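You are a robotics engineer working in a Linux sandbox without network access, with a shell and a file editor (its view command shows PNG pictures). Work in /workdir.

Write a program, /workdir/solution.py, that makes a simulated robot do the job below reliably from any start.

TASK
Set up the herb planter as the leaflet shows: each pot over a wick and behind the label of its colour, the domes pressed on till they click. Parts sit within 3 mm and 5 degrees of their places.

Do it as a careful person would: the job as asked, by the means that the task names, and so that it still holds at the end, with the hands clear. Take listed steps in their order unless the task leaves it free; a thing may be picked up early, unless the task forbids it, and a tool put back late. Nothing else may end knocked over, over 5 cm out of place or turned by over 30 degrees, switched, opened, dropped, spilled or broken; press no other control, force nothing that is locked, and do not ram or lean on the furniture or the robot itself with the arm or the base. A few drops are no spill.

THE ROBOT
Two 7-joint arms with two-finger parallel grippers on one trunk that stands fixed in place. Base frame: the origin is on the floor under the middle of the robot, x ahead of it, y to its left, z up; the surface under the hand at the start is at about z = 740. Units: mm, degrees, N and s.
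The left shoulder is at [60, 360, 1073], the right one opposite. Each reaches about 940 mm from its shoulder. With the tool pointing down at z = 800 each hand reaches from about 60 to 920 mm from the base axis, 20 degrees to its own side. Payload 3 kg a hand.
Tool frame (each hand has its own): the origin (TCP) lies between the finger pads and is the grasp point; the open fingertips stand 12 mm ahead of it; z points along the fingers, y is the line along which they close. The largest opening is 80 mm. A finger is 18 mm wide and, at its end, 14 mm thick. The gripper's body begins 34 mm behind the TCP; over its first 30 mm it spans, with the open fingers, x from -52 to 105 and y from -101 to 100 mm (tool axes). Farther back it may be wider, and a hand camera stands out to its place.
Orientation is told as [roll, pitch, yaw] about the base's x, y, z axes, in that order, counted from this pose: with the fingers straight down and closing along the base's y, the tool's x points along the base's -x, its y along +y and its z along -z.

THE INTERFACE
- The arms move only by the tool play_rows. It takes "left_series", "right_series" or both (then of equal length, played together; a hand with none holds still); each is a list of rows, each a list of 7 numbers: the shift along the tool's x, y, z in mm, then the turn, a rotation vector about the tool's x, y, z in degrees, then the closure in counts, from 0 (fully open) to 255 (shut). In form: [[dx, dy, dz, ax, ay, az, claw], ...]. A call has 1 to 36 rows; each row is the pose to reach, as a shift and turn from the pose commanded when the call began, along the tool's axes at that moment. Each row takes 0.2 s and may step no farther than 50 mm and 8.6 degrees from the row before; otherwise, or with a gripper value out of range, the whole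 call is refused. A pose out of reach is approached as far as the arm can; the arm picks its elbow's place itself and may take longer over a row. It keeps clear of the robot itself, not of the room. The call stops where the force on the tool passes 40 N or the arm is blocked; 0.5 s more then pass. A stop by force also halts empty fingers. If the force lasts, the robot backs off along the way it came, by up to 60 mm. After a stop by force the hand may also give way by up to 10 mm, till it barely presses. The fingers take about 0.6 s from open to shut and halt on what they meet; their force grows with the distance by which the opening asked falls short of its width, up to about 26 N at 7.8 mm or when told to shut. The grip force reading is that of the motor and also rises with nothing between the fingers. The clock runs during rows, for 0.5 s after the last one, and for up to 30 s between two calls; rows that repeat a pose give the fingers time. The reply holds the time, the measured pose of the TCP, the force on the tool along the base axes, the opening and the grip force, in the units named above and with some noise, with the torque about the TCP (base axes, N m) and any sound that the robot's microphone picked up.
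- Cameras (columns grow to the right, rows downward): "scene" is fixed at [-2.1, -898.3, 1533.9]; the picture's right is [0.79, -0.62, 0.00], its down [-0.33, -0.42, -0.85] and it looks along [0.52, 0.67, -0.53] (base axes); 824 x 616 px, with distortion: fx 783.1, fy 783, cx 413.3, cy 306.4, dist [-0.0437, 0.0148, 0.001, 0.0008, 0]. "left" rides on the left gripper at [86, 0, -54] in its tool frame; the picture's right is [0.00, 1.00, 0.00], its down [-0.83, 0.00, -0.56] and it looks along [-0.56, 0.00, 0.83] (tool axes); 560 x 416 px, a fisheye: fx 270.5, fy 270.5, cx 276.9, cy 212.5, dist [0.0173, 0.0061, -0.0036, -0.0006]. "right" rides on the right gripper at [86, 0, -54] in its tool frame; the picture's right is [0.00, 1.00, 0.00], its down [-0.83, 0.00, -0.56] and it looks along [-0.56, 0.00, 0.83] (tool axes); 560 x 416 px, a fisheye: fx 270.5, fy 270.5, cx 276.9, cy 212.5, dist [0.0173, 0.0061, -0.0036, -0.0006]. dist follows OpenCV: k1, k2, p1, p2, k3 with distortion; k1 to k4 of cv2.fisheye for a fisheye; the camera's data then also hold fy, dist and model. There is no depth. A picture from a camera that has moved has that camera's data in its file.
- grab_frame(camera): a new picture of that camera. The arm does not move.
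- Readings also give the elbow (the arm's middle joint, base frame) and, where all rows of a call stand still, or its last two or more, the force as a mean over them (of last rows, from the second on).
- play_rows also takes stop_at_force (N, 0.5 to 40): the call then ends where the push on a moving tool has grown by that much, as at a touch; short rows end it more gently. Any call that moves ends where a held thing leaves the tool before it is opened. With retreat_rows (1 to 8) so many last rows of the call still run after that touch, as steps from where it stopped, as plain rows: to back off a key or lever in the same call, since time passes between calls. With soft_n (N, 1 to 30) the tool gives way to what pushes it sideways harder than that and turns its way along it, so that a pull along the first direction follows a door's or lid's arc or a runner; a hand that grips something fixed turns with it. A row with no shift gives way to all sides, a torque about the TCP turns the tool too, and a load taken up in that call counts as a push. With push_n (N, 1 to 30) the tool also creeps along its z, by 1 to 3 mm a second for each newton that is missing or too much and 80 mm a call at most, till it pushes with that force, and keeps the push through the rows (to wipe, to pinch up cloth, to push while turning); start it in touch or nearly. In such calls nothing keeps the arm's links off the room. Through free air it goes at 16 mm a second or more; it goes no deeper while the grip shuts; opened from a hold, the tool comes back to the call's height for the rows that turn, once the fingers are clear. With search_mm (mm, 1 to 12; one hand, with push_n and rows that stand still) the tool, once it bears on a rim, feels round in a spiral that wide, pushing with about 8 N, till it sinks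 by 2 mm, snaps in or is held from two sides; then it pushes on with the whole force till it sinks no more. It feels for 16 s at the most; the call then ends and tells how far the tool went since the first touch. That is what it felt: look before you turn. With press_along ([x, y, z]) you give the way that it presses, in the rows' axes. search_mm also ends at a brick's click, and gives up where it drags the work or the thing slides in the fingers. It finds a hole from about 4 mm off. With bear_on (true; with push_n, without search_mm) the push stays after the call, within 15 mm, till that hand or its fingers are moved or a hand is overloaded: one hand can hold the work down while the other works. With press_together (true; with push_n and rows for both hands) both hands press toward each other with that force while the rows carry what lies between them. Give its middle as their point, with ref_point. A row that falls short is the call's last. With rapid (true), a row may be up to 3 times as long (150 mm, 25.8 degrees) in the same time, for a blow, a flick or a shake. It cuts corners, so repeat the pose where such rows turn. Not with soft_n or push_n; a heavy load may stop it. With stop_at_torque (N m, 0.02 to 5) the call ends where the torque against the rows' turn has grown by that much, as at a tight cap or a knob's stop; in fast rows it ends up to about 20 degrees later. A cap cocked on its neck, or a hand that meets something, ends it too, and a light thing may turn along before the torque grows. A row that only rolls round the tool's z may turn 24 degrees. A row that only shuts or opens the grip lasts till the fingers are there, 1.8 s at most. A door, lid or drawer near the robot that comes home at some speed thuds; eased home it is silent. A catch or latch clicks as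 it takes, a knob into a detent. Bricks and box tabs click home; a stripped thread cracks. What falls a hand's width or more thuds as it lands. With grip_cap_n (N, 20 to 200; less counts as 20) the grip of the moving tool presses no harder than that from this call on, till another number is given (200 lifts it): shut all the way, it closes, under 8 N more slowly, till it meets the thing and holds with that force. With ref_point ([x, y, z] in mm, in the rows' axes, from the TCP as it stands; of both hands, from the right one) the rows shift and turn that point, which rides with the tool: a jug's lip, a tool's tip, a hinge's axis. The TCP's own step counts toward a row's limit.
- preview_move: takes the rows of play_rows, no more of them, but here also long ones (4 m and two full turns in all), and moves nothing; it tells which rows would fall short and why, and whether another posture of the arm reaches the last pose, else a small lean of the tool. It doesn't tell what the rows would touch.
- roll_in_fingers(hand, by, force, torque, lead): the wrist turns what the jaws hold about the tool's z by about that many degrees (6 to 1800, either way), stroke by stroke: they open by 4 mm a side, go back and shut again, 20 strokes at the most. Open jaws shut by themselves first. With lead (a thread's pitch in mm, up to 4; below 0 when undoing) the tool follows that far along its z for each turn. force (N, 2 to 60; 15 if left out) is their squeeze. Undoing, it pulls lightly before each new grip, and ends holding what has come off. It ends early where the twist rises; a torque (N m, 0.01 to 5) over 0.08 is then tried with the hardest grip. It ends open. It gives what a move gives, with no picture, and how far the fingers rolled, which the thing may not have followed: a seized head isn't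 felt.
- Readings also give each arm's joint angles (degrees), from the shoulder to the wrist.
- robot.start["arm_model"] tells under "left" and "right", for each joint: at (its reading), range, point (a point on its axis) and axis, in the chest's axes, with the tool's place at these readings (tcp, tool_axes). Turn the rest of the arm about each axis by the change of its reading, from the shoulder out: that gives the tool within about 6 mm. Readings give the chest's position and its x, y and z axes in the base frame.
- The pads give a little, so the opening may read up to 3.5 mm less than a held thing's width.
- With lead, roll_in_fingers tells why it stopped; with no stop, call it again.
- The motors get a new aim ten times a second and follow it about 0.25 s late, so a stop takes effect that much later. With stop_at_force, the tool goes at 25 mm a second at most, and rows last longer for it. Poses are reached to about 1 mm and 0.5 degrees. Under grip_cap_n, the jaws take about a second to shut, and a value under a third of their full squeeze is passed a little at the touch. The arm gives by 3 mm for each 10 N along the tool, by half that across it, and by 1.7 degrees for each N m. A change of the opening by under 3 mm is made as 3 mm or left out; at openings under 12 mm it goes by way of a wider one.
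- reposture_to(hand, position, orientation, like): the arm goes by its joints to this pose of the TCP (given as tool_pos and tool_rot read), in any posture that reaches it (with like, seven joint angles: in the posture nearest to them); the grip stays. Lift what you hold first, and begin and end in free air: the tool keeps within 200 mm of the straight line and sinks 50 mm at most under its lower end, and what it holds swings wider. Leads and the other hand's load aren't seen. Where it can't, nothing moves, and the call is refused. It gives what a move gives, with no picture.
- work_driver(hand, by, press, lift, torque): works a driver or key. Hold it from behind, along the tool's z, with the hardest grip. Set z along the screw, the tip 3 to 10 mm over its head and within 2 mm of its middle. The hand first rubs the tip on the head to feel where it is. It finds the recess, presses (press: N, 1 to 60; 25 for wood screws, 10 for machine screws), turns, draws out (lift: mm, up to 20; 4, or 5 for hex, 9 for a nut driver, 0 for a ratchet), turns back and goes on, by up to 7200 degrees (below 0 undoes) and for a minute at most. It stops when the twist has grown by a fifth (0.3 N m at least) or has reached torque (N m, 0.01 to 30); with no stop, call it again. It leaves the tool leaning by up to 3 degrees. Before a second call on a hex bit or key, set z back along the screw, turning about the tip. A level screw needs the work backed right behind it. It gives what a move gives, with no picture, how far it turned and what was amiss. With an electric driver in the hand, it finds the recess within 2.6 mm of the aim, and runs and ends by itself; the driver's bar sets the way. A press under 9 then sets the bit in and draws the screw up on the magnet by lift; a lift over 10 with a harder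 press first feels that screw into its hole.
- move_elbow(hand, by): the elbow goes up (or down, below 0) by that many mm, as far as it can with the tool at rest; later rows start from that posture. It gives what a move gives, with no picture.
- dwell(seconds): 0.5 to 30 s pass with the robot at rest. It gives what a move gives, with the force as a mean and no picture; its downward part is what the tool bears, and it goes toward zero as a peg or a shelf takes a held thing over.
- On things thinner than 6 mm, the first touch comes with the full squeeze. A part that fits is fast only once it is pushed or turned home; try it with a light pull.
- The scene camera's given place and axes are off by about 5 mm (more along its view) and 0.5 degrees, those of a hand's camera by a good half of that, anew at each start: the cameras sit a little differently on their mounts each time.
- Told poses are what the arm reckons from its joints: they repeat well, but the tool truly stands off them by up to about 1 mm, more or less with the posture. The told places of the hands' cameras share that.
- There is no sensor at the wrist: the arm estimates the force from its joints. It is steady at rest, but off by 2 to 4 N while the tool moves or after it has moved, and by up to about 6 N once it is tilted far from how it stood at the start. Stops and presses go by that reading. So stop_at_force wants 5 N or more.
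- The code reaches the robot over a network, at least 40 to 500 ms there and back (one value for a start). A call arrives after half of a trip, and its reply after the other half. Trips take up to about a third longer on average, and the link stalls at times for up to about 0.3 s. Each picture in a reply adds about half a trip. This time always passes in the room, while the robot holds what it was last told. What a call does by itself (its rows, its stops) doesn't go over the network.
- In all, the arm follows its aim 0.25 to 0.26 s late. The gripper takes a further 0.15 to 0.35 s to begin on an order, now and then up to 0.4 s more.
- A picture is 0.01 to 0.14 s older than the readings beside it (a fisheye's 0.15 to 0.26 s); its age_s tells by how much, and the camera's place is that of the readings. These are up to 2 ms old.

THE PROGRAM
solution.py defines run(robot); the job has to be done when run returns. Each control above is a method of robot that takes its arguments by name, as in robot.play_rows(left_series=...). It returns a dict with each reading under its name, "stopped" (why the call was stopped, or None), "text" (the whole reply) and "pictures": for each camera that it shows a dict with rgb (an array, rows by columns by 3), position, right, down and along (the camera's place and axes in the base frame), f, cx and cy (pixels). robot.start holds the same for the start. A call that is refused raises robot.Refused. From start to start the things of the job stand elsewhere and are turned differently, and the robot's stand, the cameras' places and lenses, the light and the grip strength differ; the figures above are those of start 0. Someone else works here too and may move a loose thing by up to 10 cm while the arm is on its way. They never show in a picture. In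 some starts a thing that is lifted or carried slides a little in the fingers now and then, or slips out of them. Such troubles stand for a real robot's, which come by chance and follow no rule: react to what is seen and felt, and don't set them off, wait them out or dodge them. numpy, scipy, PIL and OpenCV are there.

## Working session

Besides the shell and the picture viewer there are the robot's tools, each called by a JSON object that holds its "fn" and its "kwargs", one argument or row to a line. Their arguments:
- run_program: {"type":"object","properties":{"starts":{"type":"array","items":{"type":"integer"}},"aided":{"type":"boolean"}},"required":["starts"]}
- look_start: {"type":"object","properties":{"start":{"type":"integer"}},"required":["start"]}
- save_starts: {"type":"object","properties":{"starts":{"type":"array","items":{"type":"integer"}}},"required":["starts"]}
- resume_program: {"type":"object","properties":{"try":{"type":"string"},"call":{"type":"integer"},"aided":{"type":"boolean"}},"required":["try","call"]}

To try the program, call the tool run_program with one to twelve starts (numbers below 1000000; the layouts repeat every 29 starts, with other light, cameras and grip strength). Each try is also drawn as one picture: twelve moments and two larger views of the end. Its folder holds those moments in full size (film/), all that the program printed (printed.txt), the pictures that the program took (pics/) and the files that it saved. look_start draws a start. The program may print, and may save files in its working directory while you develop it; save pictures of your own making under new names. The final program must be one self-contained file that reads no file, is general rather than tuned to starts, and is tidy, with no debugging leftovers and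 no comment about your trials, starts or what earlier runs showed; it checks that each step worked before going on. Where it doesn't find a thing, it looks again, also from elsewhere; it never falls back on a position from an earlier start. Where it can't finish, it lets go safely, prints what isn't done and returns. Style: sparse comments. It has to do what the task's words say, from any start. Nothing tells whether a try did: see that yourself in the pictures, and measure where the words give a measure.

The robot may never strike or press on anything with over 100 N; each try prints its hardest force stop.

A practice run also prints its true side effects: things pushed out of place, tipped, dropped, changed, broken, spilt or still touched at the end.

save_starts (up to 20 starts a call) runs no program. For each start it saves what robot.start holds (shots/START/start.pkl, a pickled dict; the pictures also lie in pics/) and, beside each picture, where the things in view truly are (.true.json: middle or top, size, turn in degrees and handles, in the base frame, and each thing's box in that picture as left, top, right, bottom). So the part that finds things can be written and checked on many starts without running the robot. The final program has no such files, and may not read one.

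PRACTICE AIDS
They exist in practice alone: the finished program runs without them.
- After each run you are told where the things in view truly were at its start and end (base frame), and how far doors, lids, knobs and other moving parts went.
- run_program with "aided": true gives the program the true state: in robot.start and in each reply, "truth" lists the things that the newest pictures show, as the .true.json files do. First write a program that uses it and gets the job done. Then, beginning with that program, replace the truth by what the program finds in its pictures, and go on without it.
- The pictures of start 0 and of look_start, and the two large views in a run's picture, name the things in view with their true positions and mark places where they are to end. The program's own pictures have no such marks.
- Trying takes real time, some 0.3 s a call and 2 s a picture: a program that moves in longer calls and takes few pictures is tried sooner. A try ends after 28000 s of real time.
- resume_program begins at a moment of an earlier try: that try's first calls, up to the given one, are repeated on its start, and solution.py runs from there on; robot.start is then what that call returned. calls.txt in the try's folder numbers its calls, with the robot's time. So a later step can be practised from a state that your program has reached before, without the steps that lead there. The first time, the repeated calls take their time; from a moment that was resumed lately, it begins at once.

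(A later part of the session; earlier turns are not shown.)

```bash
cd /workdir && cat dev/src/10_model* dev/src/20_vision*
```

```text
"""Sets up the herb planter in the leaflet's order: wicks, deck, pots, domes, labels, float.

Lengths are in mm, angles in degrees. Poses are 4 x 4 matrices. A hand's frame lies along
the base's axes when its fingers point down; a thing's frame has its origin at its foot.
"""
from contextlib import suppress
from dataclasses import dataclass, replace
from itertools import chain, product

import cv2
import numpy as np
from numpy.linalg import inv, norm
from scipy.ndimage import gaussian_filter1d
from scipy.optimize import least_squares
from scipy.spatial.transform import Rotation

UP = np.array([0.0, 0.0, 1.0])


# ---------------------------------------------------------------- poses and solids

def pose(x=0, y=0, z=0, yaw=0, lean=0, roll=0):
    m = np.eye(4)
    m[:3, :3] = Rotation.from_euler("xyz", [roll, -lean, yaw], degrees=True).as_matrix()
    m[:3, 3] = x, y, z
    return m


def coords(m):
    roll, pitch, yaw = Rotation.from_matrix(m[:3, :3]).as_euler("xyz", degrees=True)
    return np.array([*m[:3, 3], yaw, -pitch, roll])


def nudge(step):
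    """The pose made of a shift and a rotation vector."""
    m = pose(*step[:3])
    m[:3, :3] = Rotation.from_rotvec(step[3:], degrees=True).as_matrix()
    return m


def step_of(m):
    return np.r_[m[:3, 3], Rotation.from_matrix(m[:3, :3]).as_rotvec(degrees=True)]


def carry(m, points):
    return points @ m[:3, :3].T + m[:3, 3]


def raised(m, height):
    return pose(z=height) @ m


def angle(a, b):
    return np.degrees(np.arccos(np.clip(a @ b, -1, 1)))


def spread(low, high, pitch):
    return np.linspace(low, high, int(np.ceil((high - low) / pitch)) + 1)


def midpoints(length, pitch):
    count = max(2, int(length / pitch))
    return (np.arange(count)[:, None] + 0.5) / count


def stacked(pairs):
    return [np.vstack(column) for column in zip(*pairs)]


class Solid:
    """Solids with a tone are matched in pictures, "plain" ones only hide, "glass" ones do neither."""

    def distance(self, points):
        result = self.bulk(points)
        for cut in self.cuts:
            result = np.maximum(result, -cut.bulk(points))
        return result

    def edges(self, eye, pitch):
        """Points on the edges seen from eye, with tangents that have the solid on their left."""
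        found = self.outline(eye, pitch)
        for cut in self.cuts if eye[2] > self.high else ():
            points, tangents = cut.rim(self.high, pitch)
            found.append((points, -tangents))
        return stacked(found)


class Round(Solid):
    """An upright cylinder or cut cone."""

    def __init__(self, radius, low, high, tone=None, top=None, at=(0, 0), cuts=()):
        self.radii, self.at = (radius, top or radius), np.array([*at, 0.0])
        self.low, self.high, self.tone, self.cuts = low, high, tone, cuts

    def bulk(self, p):
        radius = np.interp(p[..., 2], (self.low, self.high), self.radii)
        side = np.hypot(p[..., 0] - self.at[0], p[..., 1] - self.at[1]) - radius
        end = np.maximum(self.low - p[..., 2], p[..., 2] - self.high)
        return np.where((side > 0) & (end > 0), np.hypot(side, end), np.maximum(side, end))

    def rim(self, z, pitch):
        radius = np.interp(z, (self.low, self.high), self.radii)
        turn = 2 * np.pi * midpoints(max(2 * np.pi * radius, 12 * pitch), pitch)
        out = np.hstack([np.cos(turn), np.sin(turn), 0 * turn])
        return self.at + z * UP + radius * out, np.cross(UP, out)

    def skin(self, pitch):
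        return np.vstack([self.rim(z, pitch)[0] for z in spread(self.low, self.high, pitch)])

    def outline(self, eye, pitch):
        slope = (self.radii[1] - self.radii[0]) / (self.high - self.low)
        found = []
        for z, facing in ((self.low, -1), (self.high, 1)):
            points, tangents = self.rim(z, pitch)
            cap = np.sign(facing * (eye[2] - z))
            keep = cap * ((eye - points) * (np.cross(tangents, UP) - slope * UP)).sum(1) < 0
            found.append((points[keep], cap * facing * tangents[keep]))
        sight = eye - self.at
        ratio = (self.radii[0] + slope * (sight[2] - self.low)) / (norm(sight[:2]) + 1e-9)
        for way in (-1, 1) if abs(ratio) < 1 else ():
            turn = np.arctan2(sight[1], sight[0]) + way * np.arccos(ratio)
            out = np.array([np.cos(turn), np.sin(turn), 0])
            run = (self.high - self.low) * (UP + slope * out)
            points = self.at + self.low * UP + self.radii[0] * out + midpoints(norm(run), pitch) * run
            found.append((points, np.tile(way * run / norm(run), (len(points), 1))))
        return found


class Box(Solid):
    """Each of x, y and z is a pair of bounds or half a width."""
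    FACES = np.vstack([np.eye(3), -np.eye(3)])

    def __init__(self, x, y, z, tone=None, cuts=()):
        self.bounds = np.array([b if np.ndim(b) else (-b, b) for b in (x, y, z)], float)
        self.middle, self.half = self.bounds.mean(1), np.ptp(self.bounds, axis=1) / 2
        self.high, self.tone, self.cuts = self.bounds[2, 1], tone, cuts

    def bulk(self, p):
        out = np.abs(p - self.middle) - self.half
        return norm(np.maximum(out, 0), axis=-1) + np.minimum(out.max(-1), 0)

    def skin(self, pitch):
        grid = np.stack(np.meshgrid(*(spread(*b, pitch) for b in self.bounds)), -1).reshape(-1, 3)
        return grid[self.bulk(grid) > -1e-6]

    def edge(self, seen, hidden, pitch):
        along = np.cross(seen, hidden)
        run = (np.abs(along) @ self.half) * along
        points = self.middle + (seen + hidden) * self.half + (2 * midpoints(2 * norm(run), pitch) - 1) * run
        return points, np.tile(along, (len(points), 1))

    def rim(self, z, pitch):
        points, tangents = stacked(self.edge(UP, side, pitch) for side in self.FACES if not side[2])
        return points + (z - self.high) * UP, tangents

    def outline(self, eye, pitch):
        seen = self.FACES @ (eye - self.middle) > np.abs(self.FACES) @ self.half
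        return [self.edge(a, b, pitch) for a in self.FACES[seen] for b in self.FACES[~seen] if not a @ b]


@dataclass
class Grip:
    point: tuple
    width: float    # opening while it holds
    opening: float  # opening on approach


@dataclass
class Shape:
    solids: list
    grips: tuple = ()        # the preferred one first
    tilts: tuple = ()        # how it may lie after a fall, the steadiest way first
    spins: bool = False      # round about its z
    stands: float = None     # the tilt up to which it comes to stand when let go
    twin: np.ndarray = None  # a turn that leaves it as it was
    least: float = 0.42      # the least match of its edges at which it counts as seen

    def __post_init__(self):
        self.skin = np.vstack([solid.skin(8) for solid in self.solids])
        self.hull = Box(*np.stack([self.skin.min(0), self.skin.max(0)], 1))

    def distance(self, points, through=None):
        return np.min([solid.distance(points) for solid in self.solids if solid.tone != through], 0)


@dataclass(eq=False)
class Thing:
    kind: str
    shape: Shape
    colour: str = ""
    seat: "Seat" = None
    local: np.ndarray = None  # its pose in its seat, or in the base frame; none while it is lost

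    def __str__(self):
        return f"{self.colour} {self.kind}".strip()

    @property
    def pose(self):
        return self.seat.pose @ self.local if self.seat else self.local

    @pose.setter
    def pose(self, place):
        self.local = inv(self.seat.pose) @ place if self.seat else place

    def place(self, place, seat=None):
        self.seat = seat
        self.pose = place

    def at(self, place):
        return replace(self, seat=None, local=place)

    @property
    def middle(self):
        return carry(self.pose, self.shape.hull.middle)

    @property
    def foot(self):
        return carry(self.pose, self.shape.skin)[:, 2].min()

    @property
    def upright(self):
        return self.pose[2, 2] > 0.995

    def distance(self, points, horizon, through=None):
        local = carry(inv(self.pose), points)
        near = (np.abs(local - self.shape.hull.middle) < self.shape.hull.half + horizon).all(-1)
        result = np.full(near.shape, float(horizon))
        if near.any():
            result[near] = np.minimum(self.shape.distance(local[near], through), horizon)
        return result


@dataclass(eq=False)
class Seat:
    kind: str
    base: Thing
    offset: np.ndarray
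    depth: float = 0  # how far a part enters it; none for a bare spot
    colour: str = ""

    def __str__(self):
        return f"{self.kind} of the {self.colour} row" if self.colour else self.kind

    @property
    def pose(self):
        return self.base.pose @ self.offset

    def takes(self, part):
        return part.kind == self.kind and part.colour in ("", self.colour)


# ---------------------------------------------------------------- the kit

STEPS = "wick", "deck", "pot", "dome", "label", "float"
TABLE = 740
ROWS = {"orange": 95, "blue": 20, "yellow": -55}
ROW_X, SLOT_X, FLOAT_AT = 15, -38, (15, -116)
BOARD_HEIGHT, RIM_HEIGHT, DECK_HEIGHT, LIP_HEIGHT = 11, 60, 14.8, 6.9
WICK_HOLDERS = [(35, y) for y in (205, 267, 329)]
LABEL_HOLDERS = [(35, y) for y in (-200, -272, -344)]
FLOAT_HOLDER = (-60, -320)


def slot(x, y):
    return Box((x - 2.3, x + 2.3), (y - 7.6, y + 7.6), (-20, 99))


BOARD = Shape([Box((-220, 80), 400, (-BOARD_HEIGHT, 0), "plain")]
              + [Round(10, 0, 18, "pale", at=at, cuts=[Round(5.4, 0, 99, at=at)]) for at in WICK_HOLDERS]
              + [Box((x - 8, x + 8), (y - 20, y + 20), (0, 25), "pale", [slot(x, y)]) for x, y in LABEL_HOLDERS]
              + [Round(11.4, 0, 25, "pale", at=FLOAT_HOLDER, cuts=[Round(6.5, 0, 99, at=FLOAT_HOLDER)])])
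TROUGH = Shape([Box(54.7, 144.7, (3.5, RIM_HEIGHT - 0.4), "white", [Box(50.2, 140.4, (5, 99))])]
               + [Round(10.6, 5, 22.2, "green", at=(ROW_X, y)) for y in ROWS.values()])
LEAFLET = Shape([Box((0, 0.2), 210, (0, 297), "white"), Box((-0.2, 0), (-190, -3), (12, 83), "oak"),
                 Box((1, 170), 210, (0, 297), "glass")])
DECK_CUTS = ([Round(26.3, -20, 99, at=(ROW_X, y)) for y in ROWS.values()] + [Round(6.5, -20, 99, at=FLOAT_AT)]
             + [slot(SLOT_X, y) for y in ROWS.values()])
DECK = Shape([Box(54.8, 144.8, (LIP_HEIGHT + 0.3, DECK_HEIGHT), "oak", DECK_CUTS),
              Box(50, 140, (0, LIP_HEIGHT), "plain", DECK_CUTS)],
             [Grip((ROW_X, y, 18), 22, 34) for y in (-17.5, 57.5)], (35, 50), stands=0, least=0.55)
WICK = Shape([Round(5, 1.2, 53.8, "white"), Round(3, 0, 55, "glass")],
             [Grip((0, 0, z), 10, 30) for z in (47, 34)], (90, 68), True, twin=pose(z=55, lean=180), least=0.55)
POTS = {colour: Shape([Round(19.8, 0, 42, colour, top=25), Round(28.9, 42, 58, colour),
                       Round(23.8, 58, 64, colour, top=22.5, cuts=[Round(20.2, 63, 99)]), Round(16, 64, 86, "plain")],
                      [Grip((0, 0, 59), 57, 72), Grip((0, 0, 50), 57, 72), Grip((0, 0, 22), 46, 60)], (78,), True, 18)
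        for colour in ROWS}
DOME = Shape([Round(28.2, 0.5, 1.7, "moss", cuts=[Round(23.4, -9, 99)]), Round(27, 0, 30, "glass"),
              Round(27, 30, 44, "glass", top=14), Round(6.7, 44.5, 57.7, "green")],
             [Grip((0, 0, 59), 13, 36), Grip((0, 0, 20), 53, 68)], (133, 90), True, 35, least=0.31)
LABELS = {colour: Shape([Box(1.8, y, z, colour) for y, z in ((17.8, (22, 46)), (6.7, (6, 22)), (2.2, (0, 6)))],
                        [Grip((0, 0, 41), 35.5, 50), Grip((0, 0, 34), 35.5, 50), Grip((0, 0, 9), 13.5, 28)],
                        (90, 60, 120), twin=pose(yaw=180)) for colour in ROWS}
FLOAT = Shape([Round(6.1, 2, 50, "pale"), Round(10.8, 50, 64, "green"), Round(3.3, 64, 80.6, "red"),
               Round(3, 0, 82, "glass")],
              [Grip((0, 0, 66.5), 21, 38), Grip((0, 0, 37), 11.5, 26), Grip((0, 0, 20), 11.5, 26)], (84,), True)


def hand_boxes(opening):
    """The fingers, then the gripper's body, its camera and the wrist, in the hand's frame."""
    inner = opening / 2
    fingers = [Box(9, sorted((way * (inner + near), way * (inner + far))), z)
               for way in (-1, 1) for near, far, z in ((0, 14, (-12, 8)), (0, 20, (8, 21)), (4, 26, (21, 34)))]
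    return fingers + [Box(19, 102, (34, 60)), Box(28, 102, (60, 100)), Box((19, 53), 21, (45, 88)),
                      Box((-111, -75), 14, (47, 86)), Box((-75, -28), 8, (62, 86)), Box(48, 48, (100, 250))]


def hand_skin(opening):
    boxes = hand_boxes(opening)
    return np.vstack([box.skin(pitch) for box, pitch in zip(boxes, [7] * 6 + [9, 16, 11, 10, 16, 32])])


# ---------------------------------------------------------------- seeing

# Bounds of hue and the least saturation.
HUES = {"orange": (2, 21, 0.42), "red": (-15, 14, 0.45), "yellow": (38, 62, 0.44), "blue": (207, 236, 0.4),
        "green": (95, 170, 0.2), "oak": (19, 31, 0.38)}
TONES = [*HUES, "pale", "white", "moss"]


def ramp(value, width):
    return np.clip(0.5 + value / width, 0, 1)


class View:
    """One picture of a hand's camera."""

    def __init__(self, picture, arm):
        self.arm, self.hand, self.picture = arm, arm.pose, picture
        self.told = pose(*picture["position"])
        self.told[:3, :3] = np.array([picture["right"], picture["down"], picture["along"]]).T
        self.free = self.unmasked(arm.gap)
        self.develop()

    def develop(self):
        self.rgb = self.picture["rgb"] * np.float32(self.arm.balance / 255)
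        smooth = cv2.GaussianBlur(self.rgb, (0, 0), 0.8)
        self.shade = np.log(smooth + 0.08)
        hue, saturation, value = cv2.split(cv2.cvtColor(smooth, cv2.COLOR_RGB2HSV))
        tones = [ramp((high - low) / 2 - np.abs((hue - (low + high) / 2 + 180) % 360 - 180), 8)
                 * ramp(saturation - least, least * 0.6) * ramp(value - 0.05, 0.04)
                 for low, high, least in HUES.values()]
        pale = ramp(0.27 - saturation, 0.15) * ramp(value - 0.07, 0.06)
        white = pale * ramp(smooth[..., 0] / (smooth[..., 2] + 1e-3) - 0.91, 0.12)
        dark = ramp((cv2.GaussianBlur(self.shade, (0, 0), 4) - self.shade).mean(2) - 0.03, 0.06)
        moss = np.maximum(tones[TONES.index("green")], dark * pale)  # green, or a grey line behind glass
        self.tones = np.dstack(tones + [pale, white, moss])

    @property
    def camera(self):
        return self.told @ self.arm.lens

    def project(self, points):
        p, lens = carry(inv(self.camera), points), self.picture
        radius = np.hypot(p[..., 0], p[..., 1]) + 1e-9
        theta = np.minimum(np.arctan2(radius, p[..., 2]), 1.5)
        scale = theta * np.polyval([*lens["dist"][3::-1], 1], theta ** 2) / radius
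        return np.stack([lens["f"] * scale * p[..., 0] + lens["cx"], lens["fy"] * scale * p[..., 1] + lens["cy"]], -1)

    def unmasked(self, opening):
        """The pixels that show neither the hand nor the lens's border."""
        height, width = self.picture["rgb"].shape[:2]
        rows, columns = np.indices((height, width))
        mask = np.uint8(np.hypot(columns - self.picture["cx"], rows - self.picture["cy"]) > 1.07 * self.picture["f"])
        mask[int(0.86 * height):] = mask[0] = mask[:, 0] = mask[:, -1] = 1
        for box in hand_boxes(opening)[:6]:
            corners = self.project(carry(self.hand, box.skin(50)))
            cv2.fillConvexPoly(mask, cv2.convexHull(np.int32(np.round(corners))), 1)
        return cv2.dilate(mask, np.ones((9, 9), np.uint8)) == 0

    def index(self, pixels):
        column, row = np.moveaxis(np.rint(pixels).astype(int), -1, 0)
        return row.clip(0, self.free.shape[0] - 1), column.clip(0, self.free.shape[1] - 1)

    def unhidden(self, points, things, margin=2):
        sight = self.camera[:3, 3] - points
        steps = np.arange(1.5, 150, 2.5)
        rays = points[:, None] + steps[:, None] * (sight / norm(sight, axis=1)[:, None])[:, None]
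        passed = steps > norm(sight, axis=1)[:, None] - 10
        keep = self.free[self.index(self.project(points))]
        for thing in things:
            clear = thing.distance(rays[keep], 3, "glass") > np.minimum(0.08 * steps - 0.3, margin) - 0.2
            keep[keep] = (clear | passed[keep]).all(1)
        return keep

    def shows(self, thing, others):
        """Whether most of the thing is in sight."""
        skin = carry(raised(thing.pose, 1), thing.shape.skin)
        return self.unhidden(skin[::len(skin) // 60 + 1], others).mean() > 0.6

    def edges(self, thing, others):
        """The edges that ought to show: points in the thing's frame, outward normals in the picture, tones, axes."""
        eye = carry(inv(thing.pose), self.camera[:3, 3])
        pitch = np.clip(norm(thing.shape.hull.half) / 14, 2, 4)
        found = []
        for solid in thing.shape.solids:
            if solid.tone in TONES:
                points, tangents = solid.edges(eye, pitch)
                alike = [other for other in thing.shape.solids if other is not solid and other.tone == solid.tone]
                keep = np.all([other.bulk(points) > 0.1 for other in alike] + [np.ones(len(points), bool)], 0)
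                found.append((points[keep], tangents[keep], np.full((keep.sum(), 1), TONES.index(solid.tone))))
        points, tangents, tones = stacked(found)
        world = carry(thing.pose, points)
        pixels = self.project(world)
        run = self.project(carry(thing.pose, points + 0.1 * tangents)) - pixels
        normals = run[:, ::-1] * [-1, 1] / (norm(run, axis=1)[:, None] + 1e-9)
        keep = self.unhidden(world, [thing], 0)
        keep[keep] = self.unhidden(world[keep], others)
        return points[keep], normals[keep], tones[keep, 0], np.abs(tangents[keep]).argmax(1)

    def evidence(self, pixels, normals, tones, span):
        """How much each pixel looks like an edge with the given tone inside."""
        inner, outer = self.index(pixels - span * normals), self.index(pixels + span * normals)
        contrast = norm(self.shade[inner] - self.shade[outer], axis=-1)
        match = self.tones[(*inner, tones)] * (1 - 0.6 * self.tones[(*outer, tones)])
        return contrast / (contrast + 0.2) * (0.2 + 0.8 * match) * self.free[inner]

    def measure(self, pixels, normals, tones, reach):
        """The nearest fitting edge along each normal, and a weight for it."""
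        steps = np.arange(-reach - 1, reach + 1.01, 0.25)
        line = pixels[:, None] + steps[:, None] * normals[:, None]
        profile = cv2.remap(self.rgb, line.astype(np.float32), None, cv2.INTER_CUBIC)
        slope = 4 * norm(gaussian_filter1d(profile, 2.5, axis=1, order=1, mode="nearest"), axis=2)
        strength = slope / (profile.mean(2) + 0.15)
        match = self.tones[(*self.index(line - 1.7 * normals[:, None]), tones[:, None])]
        peak = (slope > np.roll(slope, 1, 1)) & (slope >= np.roll(slope, -1, 1)) & (np.abs(steps) <= reach)
        merit = peak * strength / (strength + 0.15) * (0.25 + 0.75 * match)
        best = (merit * np.exp(-0.5 * (steps / reach) ** 2)).argmax(1).clip(1, len(steps) - 2)
        each = np.arange(len(best))
        a, b, c = (slope[each, best + k] for k in (-1, 0, 1))
        offset = steps[best] + 0.25 * np.clip(0.5 * (a - c) / np.minimum(a - 2 * b + c, -1e-9), -1, 1)
        return pixels + offset[:, None] * normals, merit[each, best]

    def flattened(self, tone, height, xs, ys):
        """The tone as it would lie on a level plane."""
        pixels = self.project(np.dstack([*np.meshgrid(xs, ys, indexing="ij"), np.full((len(xs), len(ys)), height)]))
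        at = self.index(pixels)
        return np.float32(self.tones[(*at, TONES.index(tone))] * self.free[at])


def settle(view, thing, others, reach, axes=np.eye(3)[:2]):
    """Shifts the thing along two axes to where its outline matches best; returns the match and that pose."""
    points, normals, tones, _ = view.edges(thing, others)
    if len(points) < 12:
        return 0, thing.pose
    pick = slice(None, None, len(points) // 150 + 1)
    world = carry(thing.pose, points[pick])
    pixel = np.median(norm(world - view.camera[:3, 3], axis=1)) / view.picture["f"]
    pitch = max(1.6 * pixel, reach / 18)
    steps = spread(-reach, reach, pitch)
    shifts = np.dstack(np.meshgrid(steps, steps)).reshape(-1, 2) @ axes
    span = max(2, 0.7 * pitch / pixel)
    score = view.evidence(view.project(world + shifts[:, None]), normals[pick], tones[pick], span).mean(1)
    best = (score * (1 - 0.1 * (norm(shifts, axis=1) / reach) ** 2)).argmax()
    return score[best], pose(*shifts[best]) @ thing.pose


@dataclass
class Guess:
    """A thing whose pose is open by sigma along and about the axes of frame."""
    thing: Thing
    frame: np.ndarray
    sigma: tuple
    within: float = np.inf  # only edges so near to the frame's z axis count


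def adjust(views, guesses, others, lens=None, reaches=(3.5, 2, 1.5)):
    """Fits the guesses' poses, and the lens of the arm given as lens, to the edges in the views.

    Returns the poorest match, from 0 to 1, of any of the things in any view that shows it.
    """
    starts = [guess.thing.pose for guess in guesses]
    sigma = np.concatenate([guess.sigma for guess in guesses] + [[2.5, 2.5, 4, 0.3, 0.3, 0.3]] * bool(lens) + [[0.2]])
    first_lens = lens and lens.lens

    def apply(x):
        steps = x[:-1].reshape(-1, 6)
        for guess, start, step in zip(guesses, starts, steps):
            guess.thing.pose = guess.frame @ nudge(step) @ inv(guess.frame) @ start
        if lens:
            lens.lens = first_lens @ nudge(steps[-1])

    def misses(view, thing, points, normals, found, *_):
        return ((view.project(carry(thing.pose, points)) - found) * normals).sum(1)

    def residuals(z):
        apply(z * sigma)
        errors = [(misses(*mark) + z[-1] * sigma[-1], mark[-2]) for mark in marks]
        return np.concatenate([z] + [np.sign(e) * np.sqrt(w * np.log1p((e / 0.4) ** 2)) for e, w in errors])

    def match(mark):
        """Edges of each tone and direction count alike, however many they are."""
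        weights, groups = mark[-2:]
        each = np.minimum(2 * weights, 1) * np.exp(-0.5 * (misses(*mark) / 0.9) ** 2)
        return np.average(each, weights=1 / np.maximum(np.bincount(groups)[groups], 12))

    z, everything = np.zeros(len(sigma)), others + [guess.thing for guess in guesses]
    for reach in reaches:
        marks = []
        for view, guess in product(views, guesses):
            thing = guess.thing
            edges = view.edges(thing, [other for other in everything if other is not thing])
            near = norm(carry(inv(guess.frame) @ thing.pose, edges[0])[:, :2], axis=1) < guess.within
            points, normals, tones, axes = (column[near] for column in edges)
            if len(points) >= 16:
                found, weights = view.measure(view.project(carry(thing.pose, points)), normals, tones, reach)
                marks.append((view, thing, points, normals, found, weights, 3 * tones + axes))
        z = least_squares(residuals, z, max_nfev=12, xtol=1e-3, ftol=1e-3).x
        apply(z * sigma)
    return min(map(match, marks), default=0)


def sightings(view, thing, rest, yaws, region, count):
    """Poses, out of the rest pose turned and shifted across the region, at which the thing's tones show best."""
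    pitch = 2.0
    xs, ys = (np.arange(low, high, pitch) for low, high in region)
    half = int((norm(thing.shape.skin - thing.shape.hull.middle, axis=1).max() + 14) / pitch)
    cells = pitch * np.arange(-half, half + 1)
    heights = carry(rest, thing.shape.skin)[:, 2]
    levels = np.arange(heights.min() + 0.7, heights.max(), 2.5)
    grid = carry(inv(rest), np.stack(np.meshgrid(cells, cells, levels, indexing="ij"), -1))
    solids = [solid for solid in thing.shape.solids if solid.tone != "glass"]
    tops = np.array([np.where(solid.distance(grid) < 0, levels, -np.inf).max(-1) for solid in solids])
    owner = np.where(np.isfinite(tops.max(0)), tops.argmax(0), -1)
    layers = []
    for k, solid in enumerate(solids):
        inside = owner == k
        if solid.tone in TONES and inside.sum() > 4:
            alike = np.isin(owner, [j for j, other in enumerate(solids) if other.tone == solid.tone])
            around = (cv2.dilate(np.uint8(inside), np.ones((9, 9), np.uint8)) > 0) & ~alike
            body = levels[np.nonzero(solid.distance(grid) < 0)[2]]
            height = np.median(tops[k][inside] if rest[2, 2] > 0.85 else body)
            kernel = np.float32(inside / inside.sum() - around / max(around.sum(), 1))
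            layers.append((view.flattened(solid.tone, height, xs, ys), kernel))
    turns = [cv2.getRotationMatrix2D((half, half), float(yaw), 1) for yaw in yaws]
    scores = np.array([np.mean([cv2.filter2D(layer, -1, cv2.warpAffine(kernel, turn, kernel.shape))
                                for layer, kernel in layers], 0) for turn in turns])
    found = []
    while len(found) < count and scores.max() > 0.1:
        k, i, j = np.unravel_index(scores.argmax(), scores.shape)
        found.append(pose(xs[i], ys[j], yaw=yaws[k]) @ rest)
        scores[:, max(i - 10, 0):i + 11, max(j - 10, 0):j + 11] = -1
    return found
```

```bash
cd /workdir && cat dev/src/30_arm* dev/src/35_scene* dev/src/40_plan*
```

```text
# ---------------------------------------------------------------- moving the arms

class Trouble(Exception):
    """A step did not work; it may be tried anew."""


class Surprise(Trouble):
    """A thing is not where it was seen before."""


class Arm:
    TOOL_AXES = np.array([-1, 1, -1] * 2)
    REACH = 704

    def __init__(self, robot, name):
        self.robot, self.name = robot, name
        self.side = 1 if name == "left" else -1
        self.shoulder = np.add(robot.start["chest position"], [60, 360 * self.side, 0])
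        self.opening = 80
        self.lens = np.eye(4)
        self.set_white(robot.start["pictures"][name]["rgb"][-20:-4, 200:-200])  # the gripper's housing
        self.load = self.hold = self.width = None
        self.clicked = self.slipped = False
        self.misses = []  # poses at which a step went wrong
        self.read(robot.start)
        self.aim = self.pose

    def read(self, reply):
        roll, pitch, yaw = reply[self.name + "_tool_rot"]
        self.pose = pose(*reply[self.name + "_tool_pos"], yaw, -pitch, roll)
        self.gap = reply[self.name + "_opening"]
        self.stopped = reply["stopped"] or ""
        self.slipped |= "left the tool" in self.stopped
        self.clicked |= any(sound in str(reply.get("heard")) for sound in ("snap", "click"))

    def set_white(self, pixels):
        white = np.median(pixels.reshape(-1, 3), 0) + 1
        self.balance = white.mean() / white

    @property
    def holds(self):
        return self.load is not None and not self.slipped and abs(self.gap - self.width) < 4

    def wrist(self, m):
        flange = m[:3, 3] + 207 * m[:3, 2]
        inward = (self.shoulder - flange) @ m[:3, :2] @ m[:3, :2].T
        return flange + 88 * inward / norm(inward)

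    def stretch(self, m):
        return norm(self.wrist(m) - self.shoulder)

    def bearing(self, m):
        return np.degrees(np.arctan2(*(m[:3, 3] - self.shoulder)[1::-1]))

    def twist(self, m):
        """The hand's yaw against the arm's bearing, within the wrist's travel."""
        middle = -45 * self.side
        return (np.degrees(np.arctan2(-m[0, 1], m[1, 1])) - self.bearing(m) - middle + 180) % 360 + middle - 180

    def between(self, start, goal, pace, turn=7):
        """Evenly spaced poses after start, up to goal, that turn the way the wrist can."""
        a, b = coords(start), coords(goal)
        for c, m in ((a, start), (b, goal)):
            c[3] += 360 * round((self.bearing(m) + self.twist(m) - c[3]) / 360)
        count = int(max(norm((b - a)[:3]) / pace, norm((b - a)[3:]) / turn)) + 1
        return [pose(*(a + (b - a) * k / count)) for k in range(1, count + 1)]

    def rows(self, path):
        claw = round((80 - self.opening) * 255 / 80)
        return {self.name + "_series": [[*map(float, step_of(inv(self.aim) @ m) * self.TOOL_AXES), claw] for m in path]}

    def play(self, path, touch=None):
        """Follows the path, up to a touch of that force if one is given; tells whether it ran to its end."""
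        options = {"stop_at_force": touch} if touch else {}
        for k in range(0, len(path), 22):
            leg = path[k:k + 22]
            try:
                self.read(self.robot.play_rows(**self.rows(leg), **options))
            except self.robot.Refused as refusal:
                raise Trouble(f"a move was refused ({refusal})") from refusal
            miss = np.zeros(6) if touch else step_of(inv(leg[-1]) @ self.pose)
            if self.stopped or norm(miss[:3]) > 6 or norm(miss[3:]) > 3:
                self.aim = self.pose
                return False
            # Rows count from the pose last commanded, which is only known through the readings.
            self.aim = leg[-1] @ nudge(0.6 * miss)
        return True

    def go(self, goal, pace=40, touch=None):
        return self.play(self.between(self.aim, goal, pace) + [goal], touch)

    def set_opening(self, opening):
        self.opening = opening
        self.play([self.aim] * 3, touch=40)


# ---------------------------------------------------------------- knowing where things are

def resting(shape, tilt):
    """The pose of a shape that rests with that tilt on z = 0, its middle over the origin."""
    tipped = pose(lean=-tilt)
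    return pose(*-carry(tipped, shape.hull.middle)[:2], -carry(tipped, shape.skin)[:, 2].min()) @ tipped


class Scene:
    def __init__(self, robot):
        self.robot = robot
        self.arms = [Arm(robot, "left"), Arm(robot, "right")]
        self.trough, self.board = Thing("trough", TROUGH), Thing("board", BOARD)
        self.leaflet, self.deck = Thing("leaflet", LEAFLET), Thing("deck", DECK)
        pots = {colour: Thing("pot", POTS[colour], colour) for colour in ROWS}
        self.parts = [*(Thing("wick", WICK) for _ in ROWS), self.deck, *pots.values(),
                      *(Thing("dome", DOME) for _ in ROWS),
                      *(Thing("label", LABELS[colour], colour) for colour in ROWS), Thing("float", FLOAT)]
        self.holders = [*(Seat("wick", self.board, pose(*at), 18) for at in WICK_HOLDERS),
                        *(Seat("label", self.board, pose(*at, 3), 22) for at in LABEL_HOLDERS),
                        Seat("float", self.board, pose(*FLOAT_HOLDER), 25)]
        rows = list(ROWS.items())
        self.seats = [*(Seat("wick", self.trough, pose(ROW_X, y, 6), 16, c) for c, y in rows[::-1]),
                      Seat("deck", self.trough, pose(z=RIM_HEIGHT - LIP_HEIGHT), LIP_HEIGHT),
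                      *(Seat("pot", self.deck, pose(ROW_X, y, DECK_HEIGHT - 42), 42, c) for c, y in rows[::-1]),
                      *(Seat("dome", pots[c], pose(z=58), 6, c) for c in ROWS),
                      *(Seat("label", self.deck, pose(SLOT_X, y, DECK_HEIGHT - 22), 22, c) for c, y in rows),
                      Seat("float", self.deck, pose(*FLOAT_AT, DECK_HEIGHT - 50), 50)]
        self.likely = set(self.holders)  # seats in which a lost part may be
        self.pressed = set()             # seats whose part was pressed home
        self.missed = set()              # seats that a part failed to reach
        self.last_seen = None            # where a part was lost

    @property
    def level(self):
        return self.board.pose[2, 3]

    @property
    def table(self):
        return self.level - BOARD_HEIGHT

    @property
    def lost(self):
        return [part for part in self.parts if part.pose is None]

    def lose(self, part):
        self.last_seen = part.middle
        self.likely.update(seat for seat in self.seats if seat.kind == part.kind != "wick")
        part.place(None)

    def others(self, *leave):
        things = [self.board, self.trough, self.leaflet, *self.parts]
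        return [thing for thing in things if thing.pose is not None and thing not in leave]

    def loose(self, *leave):
        return [part for part in self.parts if part.pose is not None and not part.seat and part not in leave]

    def occupant(self, seat):
        return next((part for part in self.parts if part.seat is seat), None)

    def look(self, arm):
        if arm.load:
            arm.load.pose = arm.pose @ arm.hold
        return View(self.robot.grab_frame(camera=arm.name)["pictures"][arm.name], arm)

    def in_sight(self, view, things, within):
        return [thing for thing in things
                if norm(thing.middle - view.camera[:3, 3]) < within and view.shows(thing, self.others(thing))]

    def fit(self, view, thing, sigma, frame=None, within=np.inf, **options):
        frame = pose(*thing.middle) if frame is None else frame
        return adjust([view], [Guess(thing, frame, sigma, within)], self.others(thing), **options)

    def floors(self, thing):
        """The heights of the table and of the level tops on it, each with the thing that it belongs to."""
        tops = (self.board, 0), (self.trough, 5), (self.trough, RIM_HEIGHT), (self.deck, DECK_HEIGHT)
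        known = self.others(thing)
        return [(self.table, None)] + [(base.pose[2, 3] + height, base) for base, height in tops if base in known]

    def borne(self, thing, floor, base):
        """Whether that floor lies bare under the thing's middle."""
        point = np.array([[*thing.middle[:2], floor]])
        covered = any(other.distance(point + 4 * UP, 9) < 0 for _, other in self.floors(thing) if other)
        return not covered and (base is None or base.shape.hull.bulk(carry(inv(base.pose), point)) < 7)

    def match_loose(self, view, thing, reach):
        """Fits a thing that stands or lies free, starting from its present pose."""
        thing.pose = settle(view, thing, self.others(thing), reach)[1]
        tilt = 1.5 if thing is self.deck else 0.1
        turn = 0.01 if thing.shape.spins and thing.upright else 8
        score = self.fit(view, thing, (5, 5, 6, tilt, tilt, turn), reaches=(5, 3, 2))
        may_lean = thing is self.deck or not thing.upright
        free, best = thing.at(thing.pose), ((score - 0.15) * may_lean, thing.pose)
        sight = free.middle - view.camera[:3, 3]
        for floor, base in self.floors(thing):
            thing.pose = pose(*sight * (floor - free.foot) / min(sight[2], -20)) @ free.pose
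            if abs(floor - free.foot) < 25 and self.borne(thing, floor, base):
                score = self.fit(view, thing, (5, 5, 0.05, tilt, tilt, turn), reaches=(2.5, 1.5))
                best = (score, thing.pose) if score > best[0] else best
        score, thing.pose = best
        return score

    def match_fallen(self, view, part, views):
        """Fits a part that lies on a floor; with more views of it, also one that leans on something."""
        score, others = self.match_loose(view, part, 12), self.others(part)
        more = [other for other in views if other is not view and score > 0.2
                and norm(other.camera[:3, 3] - part.middle) < 450 and other.shows(part, others)]
        if not more:
            return score - 0.25
        guess = Guess(part, pose(*part.middle), (2, 2, 0.05, 0.1, 0.1, 3))
        score, lying = adjust([view, *more], [guess], others, reaches=(3, 1.5)), part.pose
        self.fit(view, part, (5, 5, 6, 10, 10, 10), reaches=(6, 3, 2))
        sight = part.middle - view.camera[:3, 3]
        part.pose = settle(more[0], part, others, 28, np.outer([1, 0], sight / norm(sight)))[1]
        guess = Guess(part, pose(*part.middle), (4, 4, 4, 10, 10, 10))
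        leaning = adjust([view, *more], [guess], others, reaches=(7, 5, 3, 2, 1.5)) - 0.06
        if leaning > score and part.foot > self.table - 3 and view.shows(part, others):
            return leaning
        part.pose = lying
        return score

    def match_seated(self, view, thing):
        thing.pose = thing.seat.pose
        thing.pose = settle(view, thing, self.others(thing), 5)[1]
        tilt, turn = (0.5, 0.01) if thing.shape.spins else (0.2, 1)
        score = self.fit(view, thing, (1.5, 1.5, 0.1, tilt, tilt, turn), thing.pose, reaches=(2.5, 2, 1.5))
        thing.local = pose(*coords(thing.local) * [1, 1, 0, 1, 0, 0])
        return score

    def confirm(self, view, thing):
        """Tells whether the thing is still there, and refines its pose."""
        before = thing.pose
        score = self.match_seated(view, thing) if thing.seat else self.match_loose(view, thing, 16)
        if score < thing.shape.least:
            thing.pose = before
        return score >= thing.shape.least

    def distinct(self, thing):
        """Whether the thing's pose leaves room for all that is already known."""
        core = carry(thing.pose, thing.shape.skin)
        margins = {id(thing.shape): 2, id(LEAFLET): 20}
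        return all(np.mean(other.distance(core, 21) < margins.get(id(other.shape), -3)) < 0.25
                   for other in self.others(thing, self.board, thing.seat and thing.seat.base))

    def best_of(self, thing, trials):
        """Leaves the thing where the best of the trials found it, else as it was; tells whether one did."""
        best = thing.shape.least, thing.pose, thing.seat
        for score in trials:
            if score > best[0] and self.distinct(thing):
                best = score, thing.pose, thing.seat
                if score > 0.7:
                    break
        thing.place(*best[1:])
        return best[0] > thing.shape.least

    def by_tone(self, view, part, rest, yaws):
        x, y = self.board.pose[0, 3], view.hand[1, 3]
        return sightings(view, part, rest, yaws, ((x - 330, x + 230), (y - 400, y + 400)), 10)

    def by_outline(self, view, part, rest, yaws):
        tiles = self.last_seen[:2] + list(product((-100, 0, 100), repeat=2))
        matches = [settle(view, part.at(pose(*tile, yaw=yaw) @ rest), [], 50) for tile, yaw in product(tiles, yaws)]
        return [place for _, place in sorted(matches, key=lambda match: -match[0])]

    def guesses(self, search, view, part, tilt=0, floor=0):
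        """Puts the part at one place after another where the search finds a hint of it."""
        yaws = [0] if part.shape.spins and not tilt else range(0, 360, 3 if part is self.deck else 15)
        tried = []
        for place in search(view, part, raised(resting(part.shape, tilt), self.level + floor), yaws):
            part.place(place)
            fresh = all(norm(step_of(inv(other) @ place)) > 25 for other in tried)
            if len(tried) < 6 and fresh and self.distinct(part) and view.shows(part, self.others(part)):
                tried.append(place)
                yield place

    def spot(self, view, part):
        """Seeks a part in the seats of its kind, and standing free."""
        def trials():
            for seat in self.holders + self.seats:
                if seat.kind == part.kind and seat in self.likely and self.occupant(seat) in (None, part):
                    part.place(seat.pose, seat)
                    yield self.match_seated(view, part)
            for _ in self.guesses(self.by_tone, view, part) if part.kind not in ("wick", "label") else ():
                yield self.match_loose(view, part, 12) - 0.12
        return self.best_of(part, trials())

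    def spot_fallen(self, views, part):
        """Seeks a part that may have come to rest in any way, on the board or on the trough."""
        def trials():
            searches = [self.by_tone] + [self.by_outline] * (self.last_seen is not None and part is not self.deck)
            for search, floor, view, tilt in product(searches, (0, RIM_HEIGHT + 4), views, (*part.shape.tilts, 0)):
                for _ in self.guesses(search, view, part, tilt, floor):
                    yield self.match_fallen(view, part, views)
        return self.best_of(part, trials())

    def spot_trough(self, view):
        def trials():
            region = (350, 1000), (-450, 450)
            starts = sightings(view, self.trough, pose(z=self.level), range(-45, 46, 3), region, 3)
            # Its sockets also match when it is taken to stand a row farther along.
            for start, along in product([self.board.pose] + starts, (0, -75, 75)):
                self.trough.pose = settle(view, self.trough.at(start @ pose(y=along)), [], 12)[1]
                yield self.fit(view, self.trough, (5, 5, 2, 0.01, 0.01, 3), reaches=(6, 3, 2))
        return self.best_of(self.trough, trials())

    def spot_leaflet(self, view):
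        """Seeks the leaflet, which leans back behind the board."""
        def trials():
            starts = [self.board.pose @ pose(140, y, -BOARD_HEIGHT, yaw, -27)
                      for y in (-60, 60) for yaw in range(-21, 22, 3)]
            matches = [settle(view, self.leaflet.at(start), self.others(self.leaflet), 75) for start in starts]
            for _, self.leaflet.pose in sorted(matches, key=lambda match: -match[0])[:3]:
                foot = pose(*self.leaflet.pose[:3, 3])
                yield self.fit(view, self.leaflet, (9, 9, 0.1, 0.01, 0.5, 3), foot, reaches=(7, 4, 2))
        return self.best_of(self.leaflet, trials())

    def balance(self, view):
        """Sets the camera's white by the trough."""
        at = view.index(view.project(carry(self.trough.pose, Box(45, 135, (59, 60)).skin(5))))
        if view.free[at].sum() > 100:
            view.arm.set_white(view.picture["rgb"][at][view.free[at]])
            view.develop()

    def calibrate(self, arm, views):
        """Finds how the camera sits on its hand from views of the trough and the deck."""
        def fit(height, reaches):
            guesses = [Guess(self.trough, self.trough.pose, (6, 6, height, 0.01, 0.01, 1))]
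            if self.deck.pose is not None:
                guesses.append(Guess(self.deck, self.deck.pose, (6, 6, 2, 0.5, 0.5, 1)))
            return adjust(views, guesses, [], lens=arm, reaches=reaches) > TROUGH.least

        agree = fit(3, (7, 4, 3))
        # The table's stated height is finer than what the pictures tell, unless they clearly differ.
        excess = self.trough.pose[2, 3] - TABLE - BOARD_HEIGHT
        if abs(excess) < 6:
            self.trough.pose = raised(self.trough.pose, -excess)
        return agree and fit(0.01, (4, 3, 2, 1.5))

    def check_hold(self, view, measured):
        """Measures how the part lies in the fingers; an earlier measurement stands unless the part has slid."""
        part = view.arm.load
        expected, sigma = part.pose, (0.7, 0.3, 0.5, 0.3, 1, 0.01 if part.shape.spins else 0.5)

        def trials():
            if measured:
                yield self.fit(view, part, [0.01] * 6, reaches=[2])
            yield self.fit(view, part, sigma, view.hand, reaches=(7, 4, 2)) - 0.15 * measured
            part.pose = settle(view, part.at(expected), self.others(part), 10, view.hand[:3, 1:3].T)[1]
            yield self.fit(view, part, sigma, view.hand, reaches=(7, 4, 2)) - 0.15
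        self.best_of(part, trials())
        view.arm.hold = inv(view.hand) @ part.pose

    def sight_seat(self, view, seat):
        """Refines the pose of what a seat belongs to, unless the deck in the hand hides it."""
        if seat.depth and view.arm.load is not self.deck:
            base, before = seat.base, seat.base.pose
            score = self.fit(view, base, (1.5, 1.5, 0.005, 0.01, 0.01, 0.05), seat.pose, 65, reaches=(5, 3, 2))
            if score < base.shape.least:
                base.pose = before

    def survey(self, view, base):
        """Finds a thing with seats anew, in case it has shifted."""
        def trials():
            base.pose = settle(view, base, self.others(base), 15)[1]
            yield self.fit(view, base, (2, 2, 0.005, 0.01, 0.01, 1), reaches=(5, 3, 2))
        self.best_of(base, trials())


# ---------------------------------------------------------------- choosing a hand and a grip

RELEASE = 9


@dataclass
class Plan:
    cost: float
    arm: Arm
    grip: Grip
    hand: np.ndarray  # in the part's frame
    goal: np.ndarray


@dataclass
class Stroke:
    cost: float
    arm: Arm
    hand: np.ndarray
    sink: float  # how far the hand goes on after its first touch
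    shift: np.ndarray


def gaps(points, things, table, horizon):
    """Least distance from each set of points to each thing and to the table."""
    found = [thing.distance(points, horizon).min(-1) for thing in things]
    return np.stack(found + [np.minimum(points[..., 2].min(-1) - table, horizon)], -1)


def strain(arm, hand):
    stretch = max(arm.stretch(hand), arm.stretch(raised(hand, 100)))
    twist = arm.twist(hand)
    if stretch > arm.REACH or abs(twist + 45 * arm.side) > 150:
        return np.inf
    lean = angle(hand[:3, 2], UP)
    across = max(0, -arm.side * hand[1, 3] - 80)
    misses = sum(norm(step_of(inv(missed) @ hand)) < 15 for missed in arm.misses)
    return ((max(0, stretch - 660) / 25) ** 2 + (twist / 90) ** 2 + (lean / 25) ** 2 + (across / 80) ** 2
            + 4 * misses)


def efforts(arms, hands, skin, things, table):
    """How hard each pose of the hand is for each arm, by its reach and by what is in the way."""
    cost = np.array([[strain(arm, hand) for hand in hands] for arm in arms])
    able = np.isfinite(cost).any(0)
    if able.any():
        room = gaps(np.array([carry(hand, skin) for hand in hands[able]]), things, table, 14)
        cost[:, able] += np.where(room.min(-1) < 1, np.inf, (((14 - room) / 6) ** 2).sum(-1))
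        wrists = np.array([[[arm.wrist(hand)] for hand in hands] for arm in arms])
        cost[gaps(wrists, things, table, 70).min(-1) < 70] = np.inf
    return cost


def plans(arms, part, start, goal, things, table):
    """Ways to take the part from start to goal with one grip, the best first."""
    shape, found = part.shape, []
    fallen = not part.at(start).upright
    turns = np.array([pose(yaw=yaw) for yaw in range(0, 360, 10 if shape.spins else 180)])
    twins = [np.eye(4), shape.twin] if fallen and shape.twin is not None else [np.eye(4)]
    grips = [replace(grip, opening=grip.width + RELEASE + 2) for grip in shape.grips] if fallen else shape.grips[:1]
    askew, steep = 0.12 if shape.spins else 0.35, 0.42 if fallen else 0.57
    for (rank, grip), twin in product(enumerate(grips), twins):
        skins = hand_skin(grip.opening), hand_skin(grip.width + RELEASE)
        height = min(carry(at, np.array(grip.point))[2] - part.at(at).foot for at in (start @ twin, goal))
        for lean in range(-180, 180, 5):
            # A part that lies flat is taken with the very corner of the fingertips.
            across, _, upward = pose(lean=lean)[0, :3]
            rise = max(0, 12 * abs(upward) + 9 * abs(across) + 2 - height) * fallen
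            holds = pose(*grip.point) @ turns @ pose(np.sign(upward) * rise, lean=lean)
            ends = start @ twin @ holds, goal @ holds
            level = [np.flatnonzero((np.abs(hands[:, 2, 1]) < askew) & (hands[:, 2, 2] > steep)) for hands in ends]
            if not all(map(len, level)):
                continue
            picks = efforts(arms, ends[0][level[0]], skins[0], things + [part.at(start)], table)
            if np.isinf(picks).all():
                continue
            puts = efforts(arms, ends[1][level[1]], skins[1], things + [part.at(goal)], table)
            for arm, pick, put in zip(arms, picks, puts):
                twists = ([arm.twist(hand) for hand in hands[able]] for hands, able in zip(ends, level))
                total = pick[:, None] + put + np.abs(np.subtract.outer(*twists)) / 120 + 2 * rank
                if not shape.spins:
                    total[np.not_equal.outer(*level)] = np.inf
                i, j = np.unravel_index(total.argmin(), total.shape)
                if np.isfinite(total[i, j]):
                    hand = twin @ holds[level[0][i]]
                    found.append(Plan(total[i, j], arm, grip, hand, ends[1][level[1][j]] @ inv(hand)))
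    return sorted(found, key=lambda plan: plan.cost)


def strokes(arms, part, shift, things, table):
    """Ways for the shut fingertips to shift a part, from behind it or pressed on its top."""
    skin, fingers = carry(part.pose, part.shape.skin), hand_skin(0)
    top = skin[skin[:, 2] > skin[:, 2].max() - 1].mean(0)
    behind = np.r_[part.middle[:2], part.foot + 1.5] - np.outer(np.arange(8, 90, 3), shift / norm(shift))
    for yaw, lean in product(range(0, 360, 30), range(-45, 46, 15)):
        turned = pose(yaw=yaw, lean=lean)
        tips = carry(turned, fingers[fingers[:, 2] < 0])
        turned = pose(*-tips[tips[:, 2] < tips[:, 2].min() + 1].mean(0)) @ turned
        clear = part.distance(carry(turned, fingers) + behind[:, None], 9).min(1) > 3
        for point, sink in ((behind[clear.argmax()], -1.5), (top + 1.5 * UP, 3)):
            hands = np.array([pose(*point + share * shift) @ turned for share in spread(0, 1, 20 / norm(shift))])
            costs = efforts(arms, hands[:1], fingers, things + [part], table)[:, 0]
            if np.isfinite(costs).any():
                costs += efforts(arms, hands, fingers, things, table).max(1)
                yield from (Stroke(cost, arm, hands[0], sink, shift) for cost, arm in zip(costs, arms) if cost < np.inf)
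```

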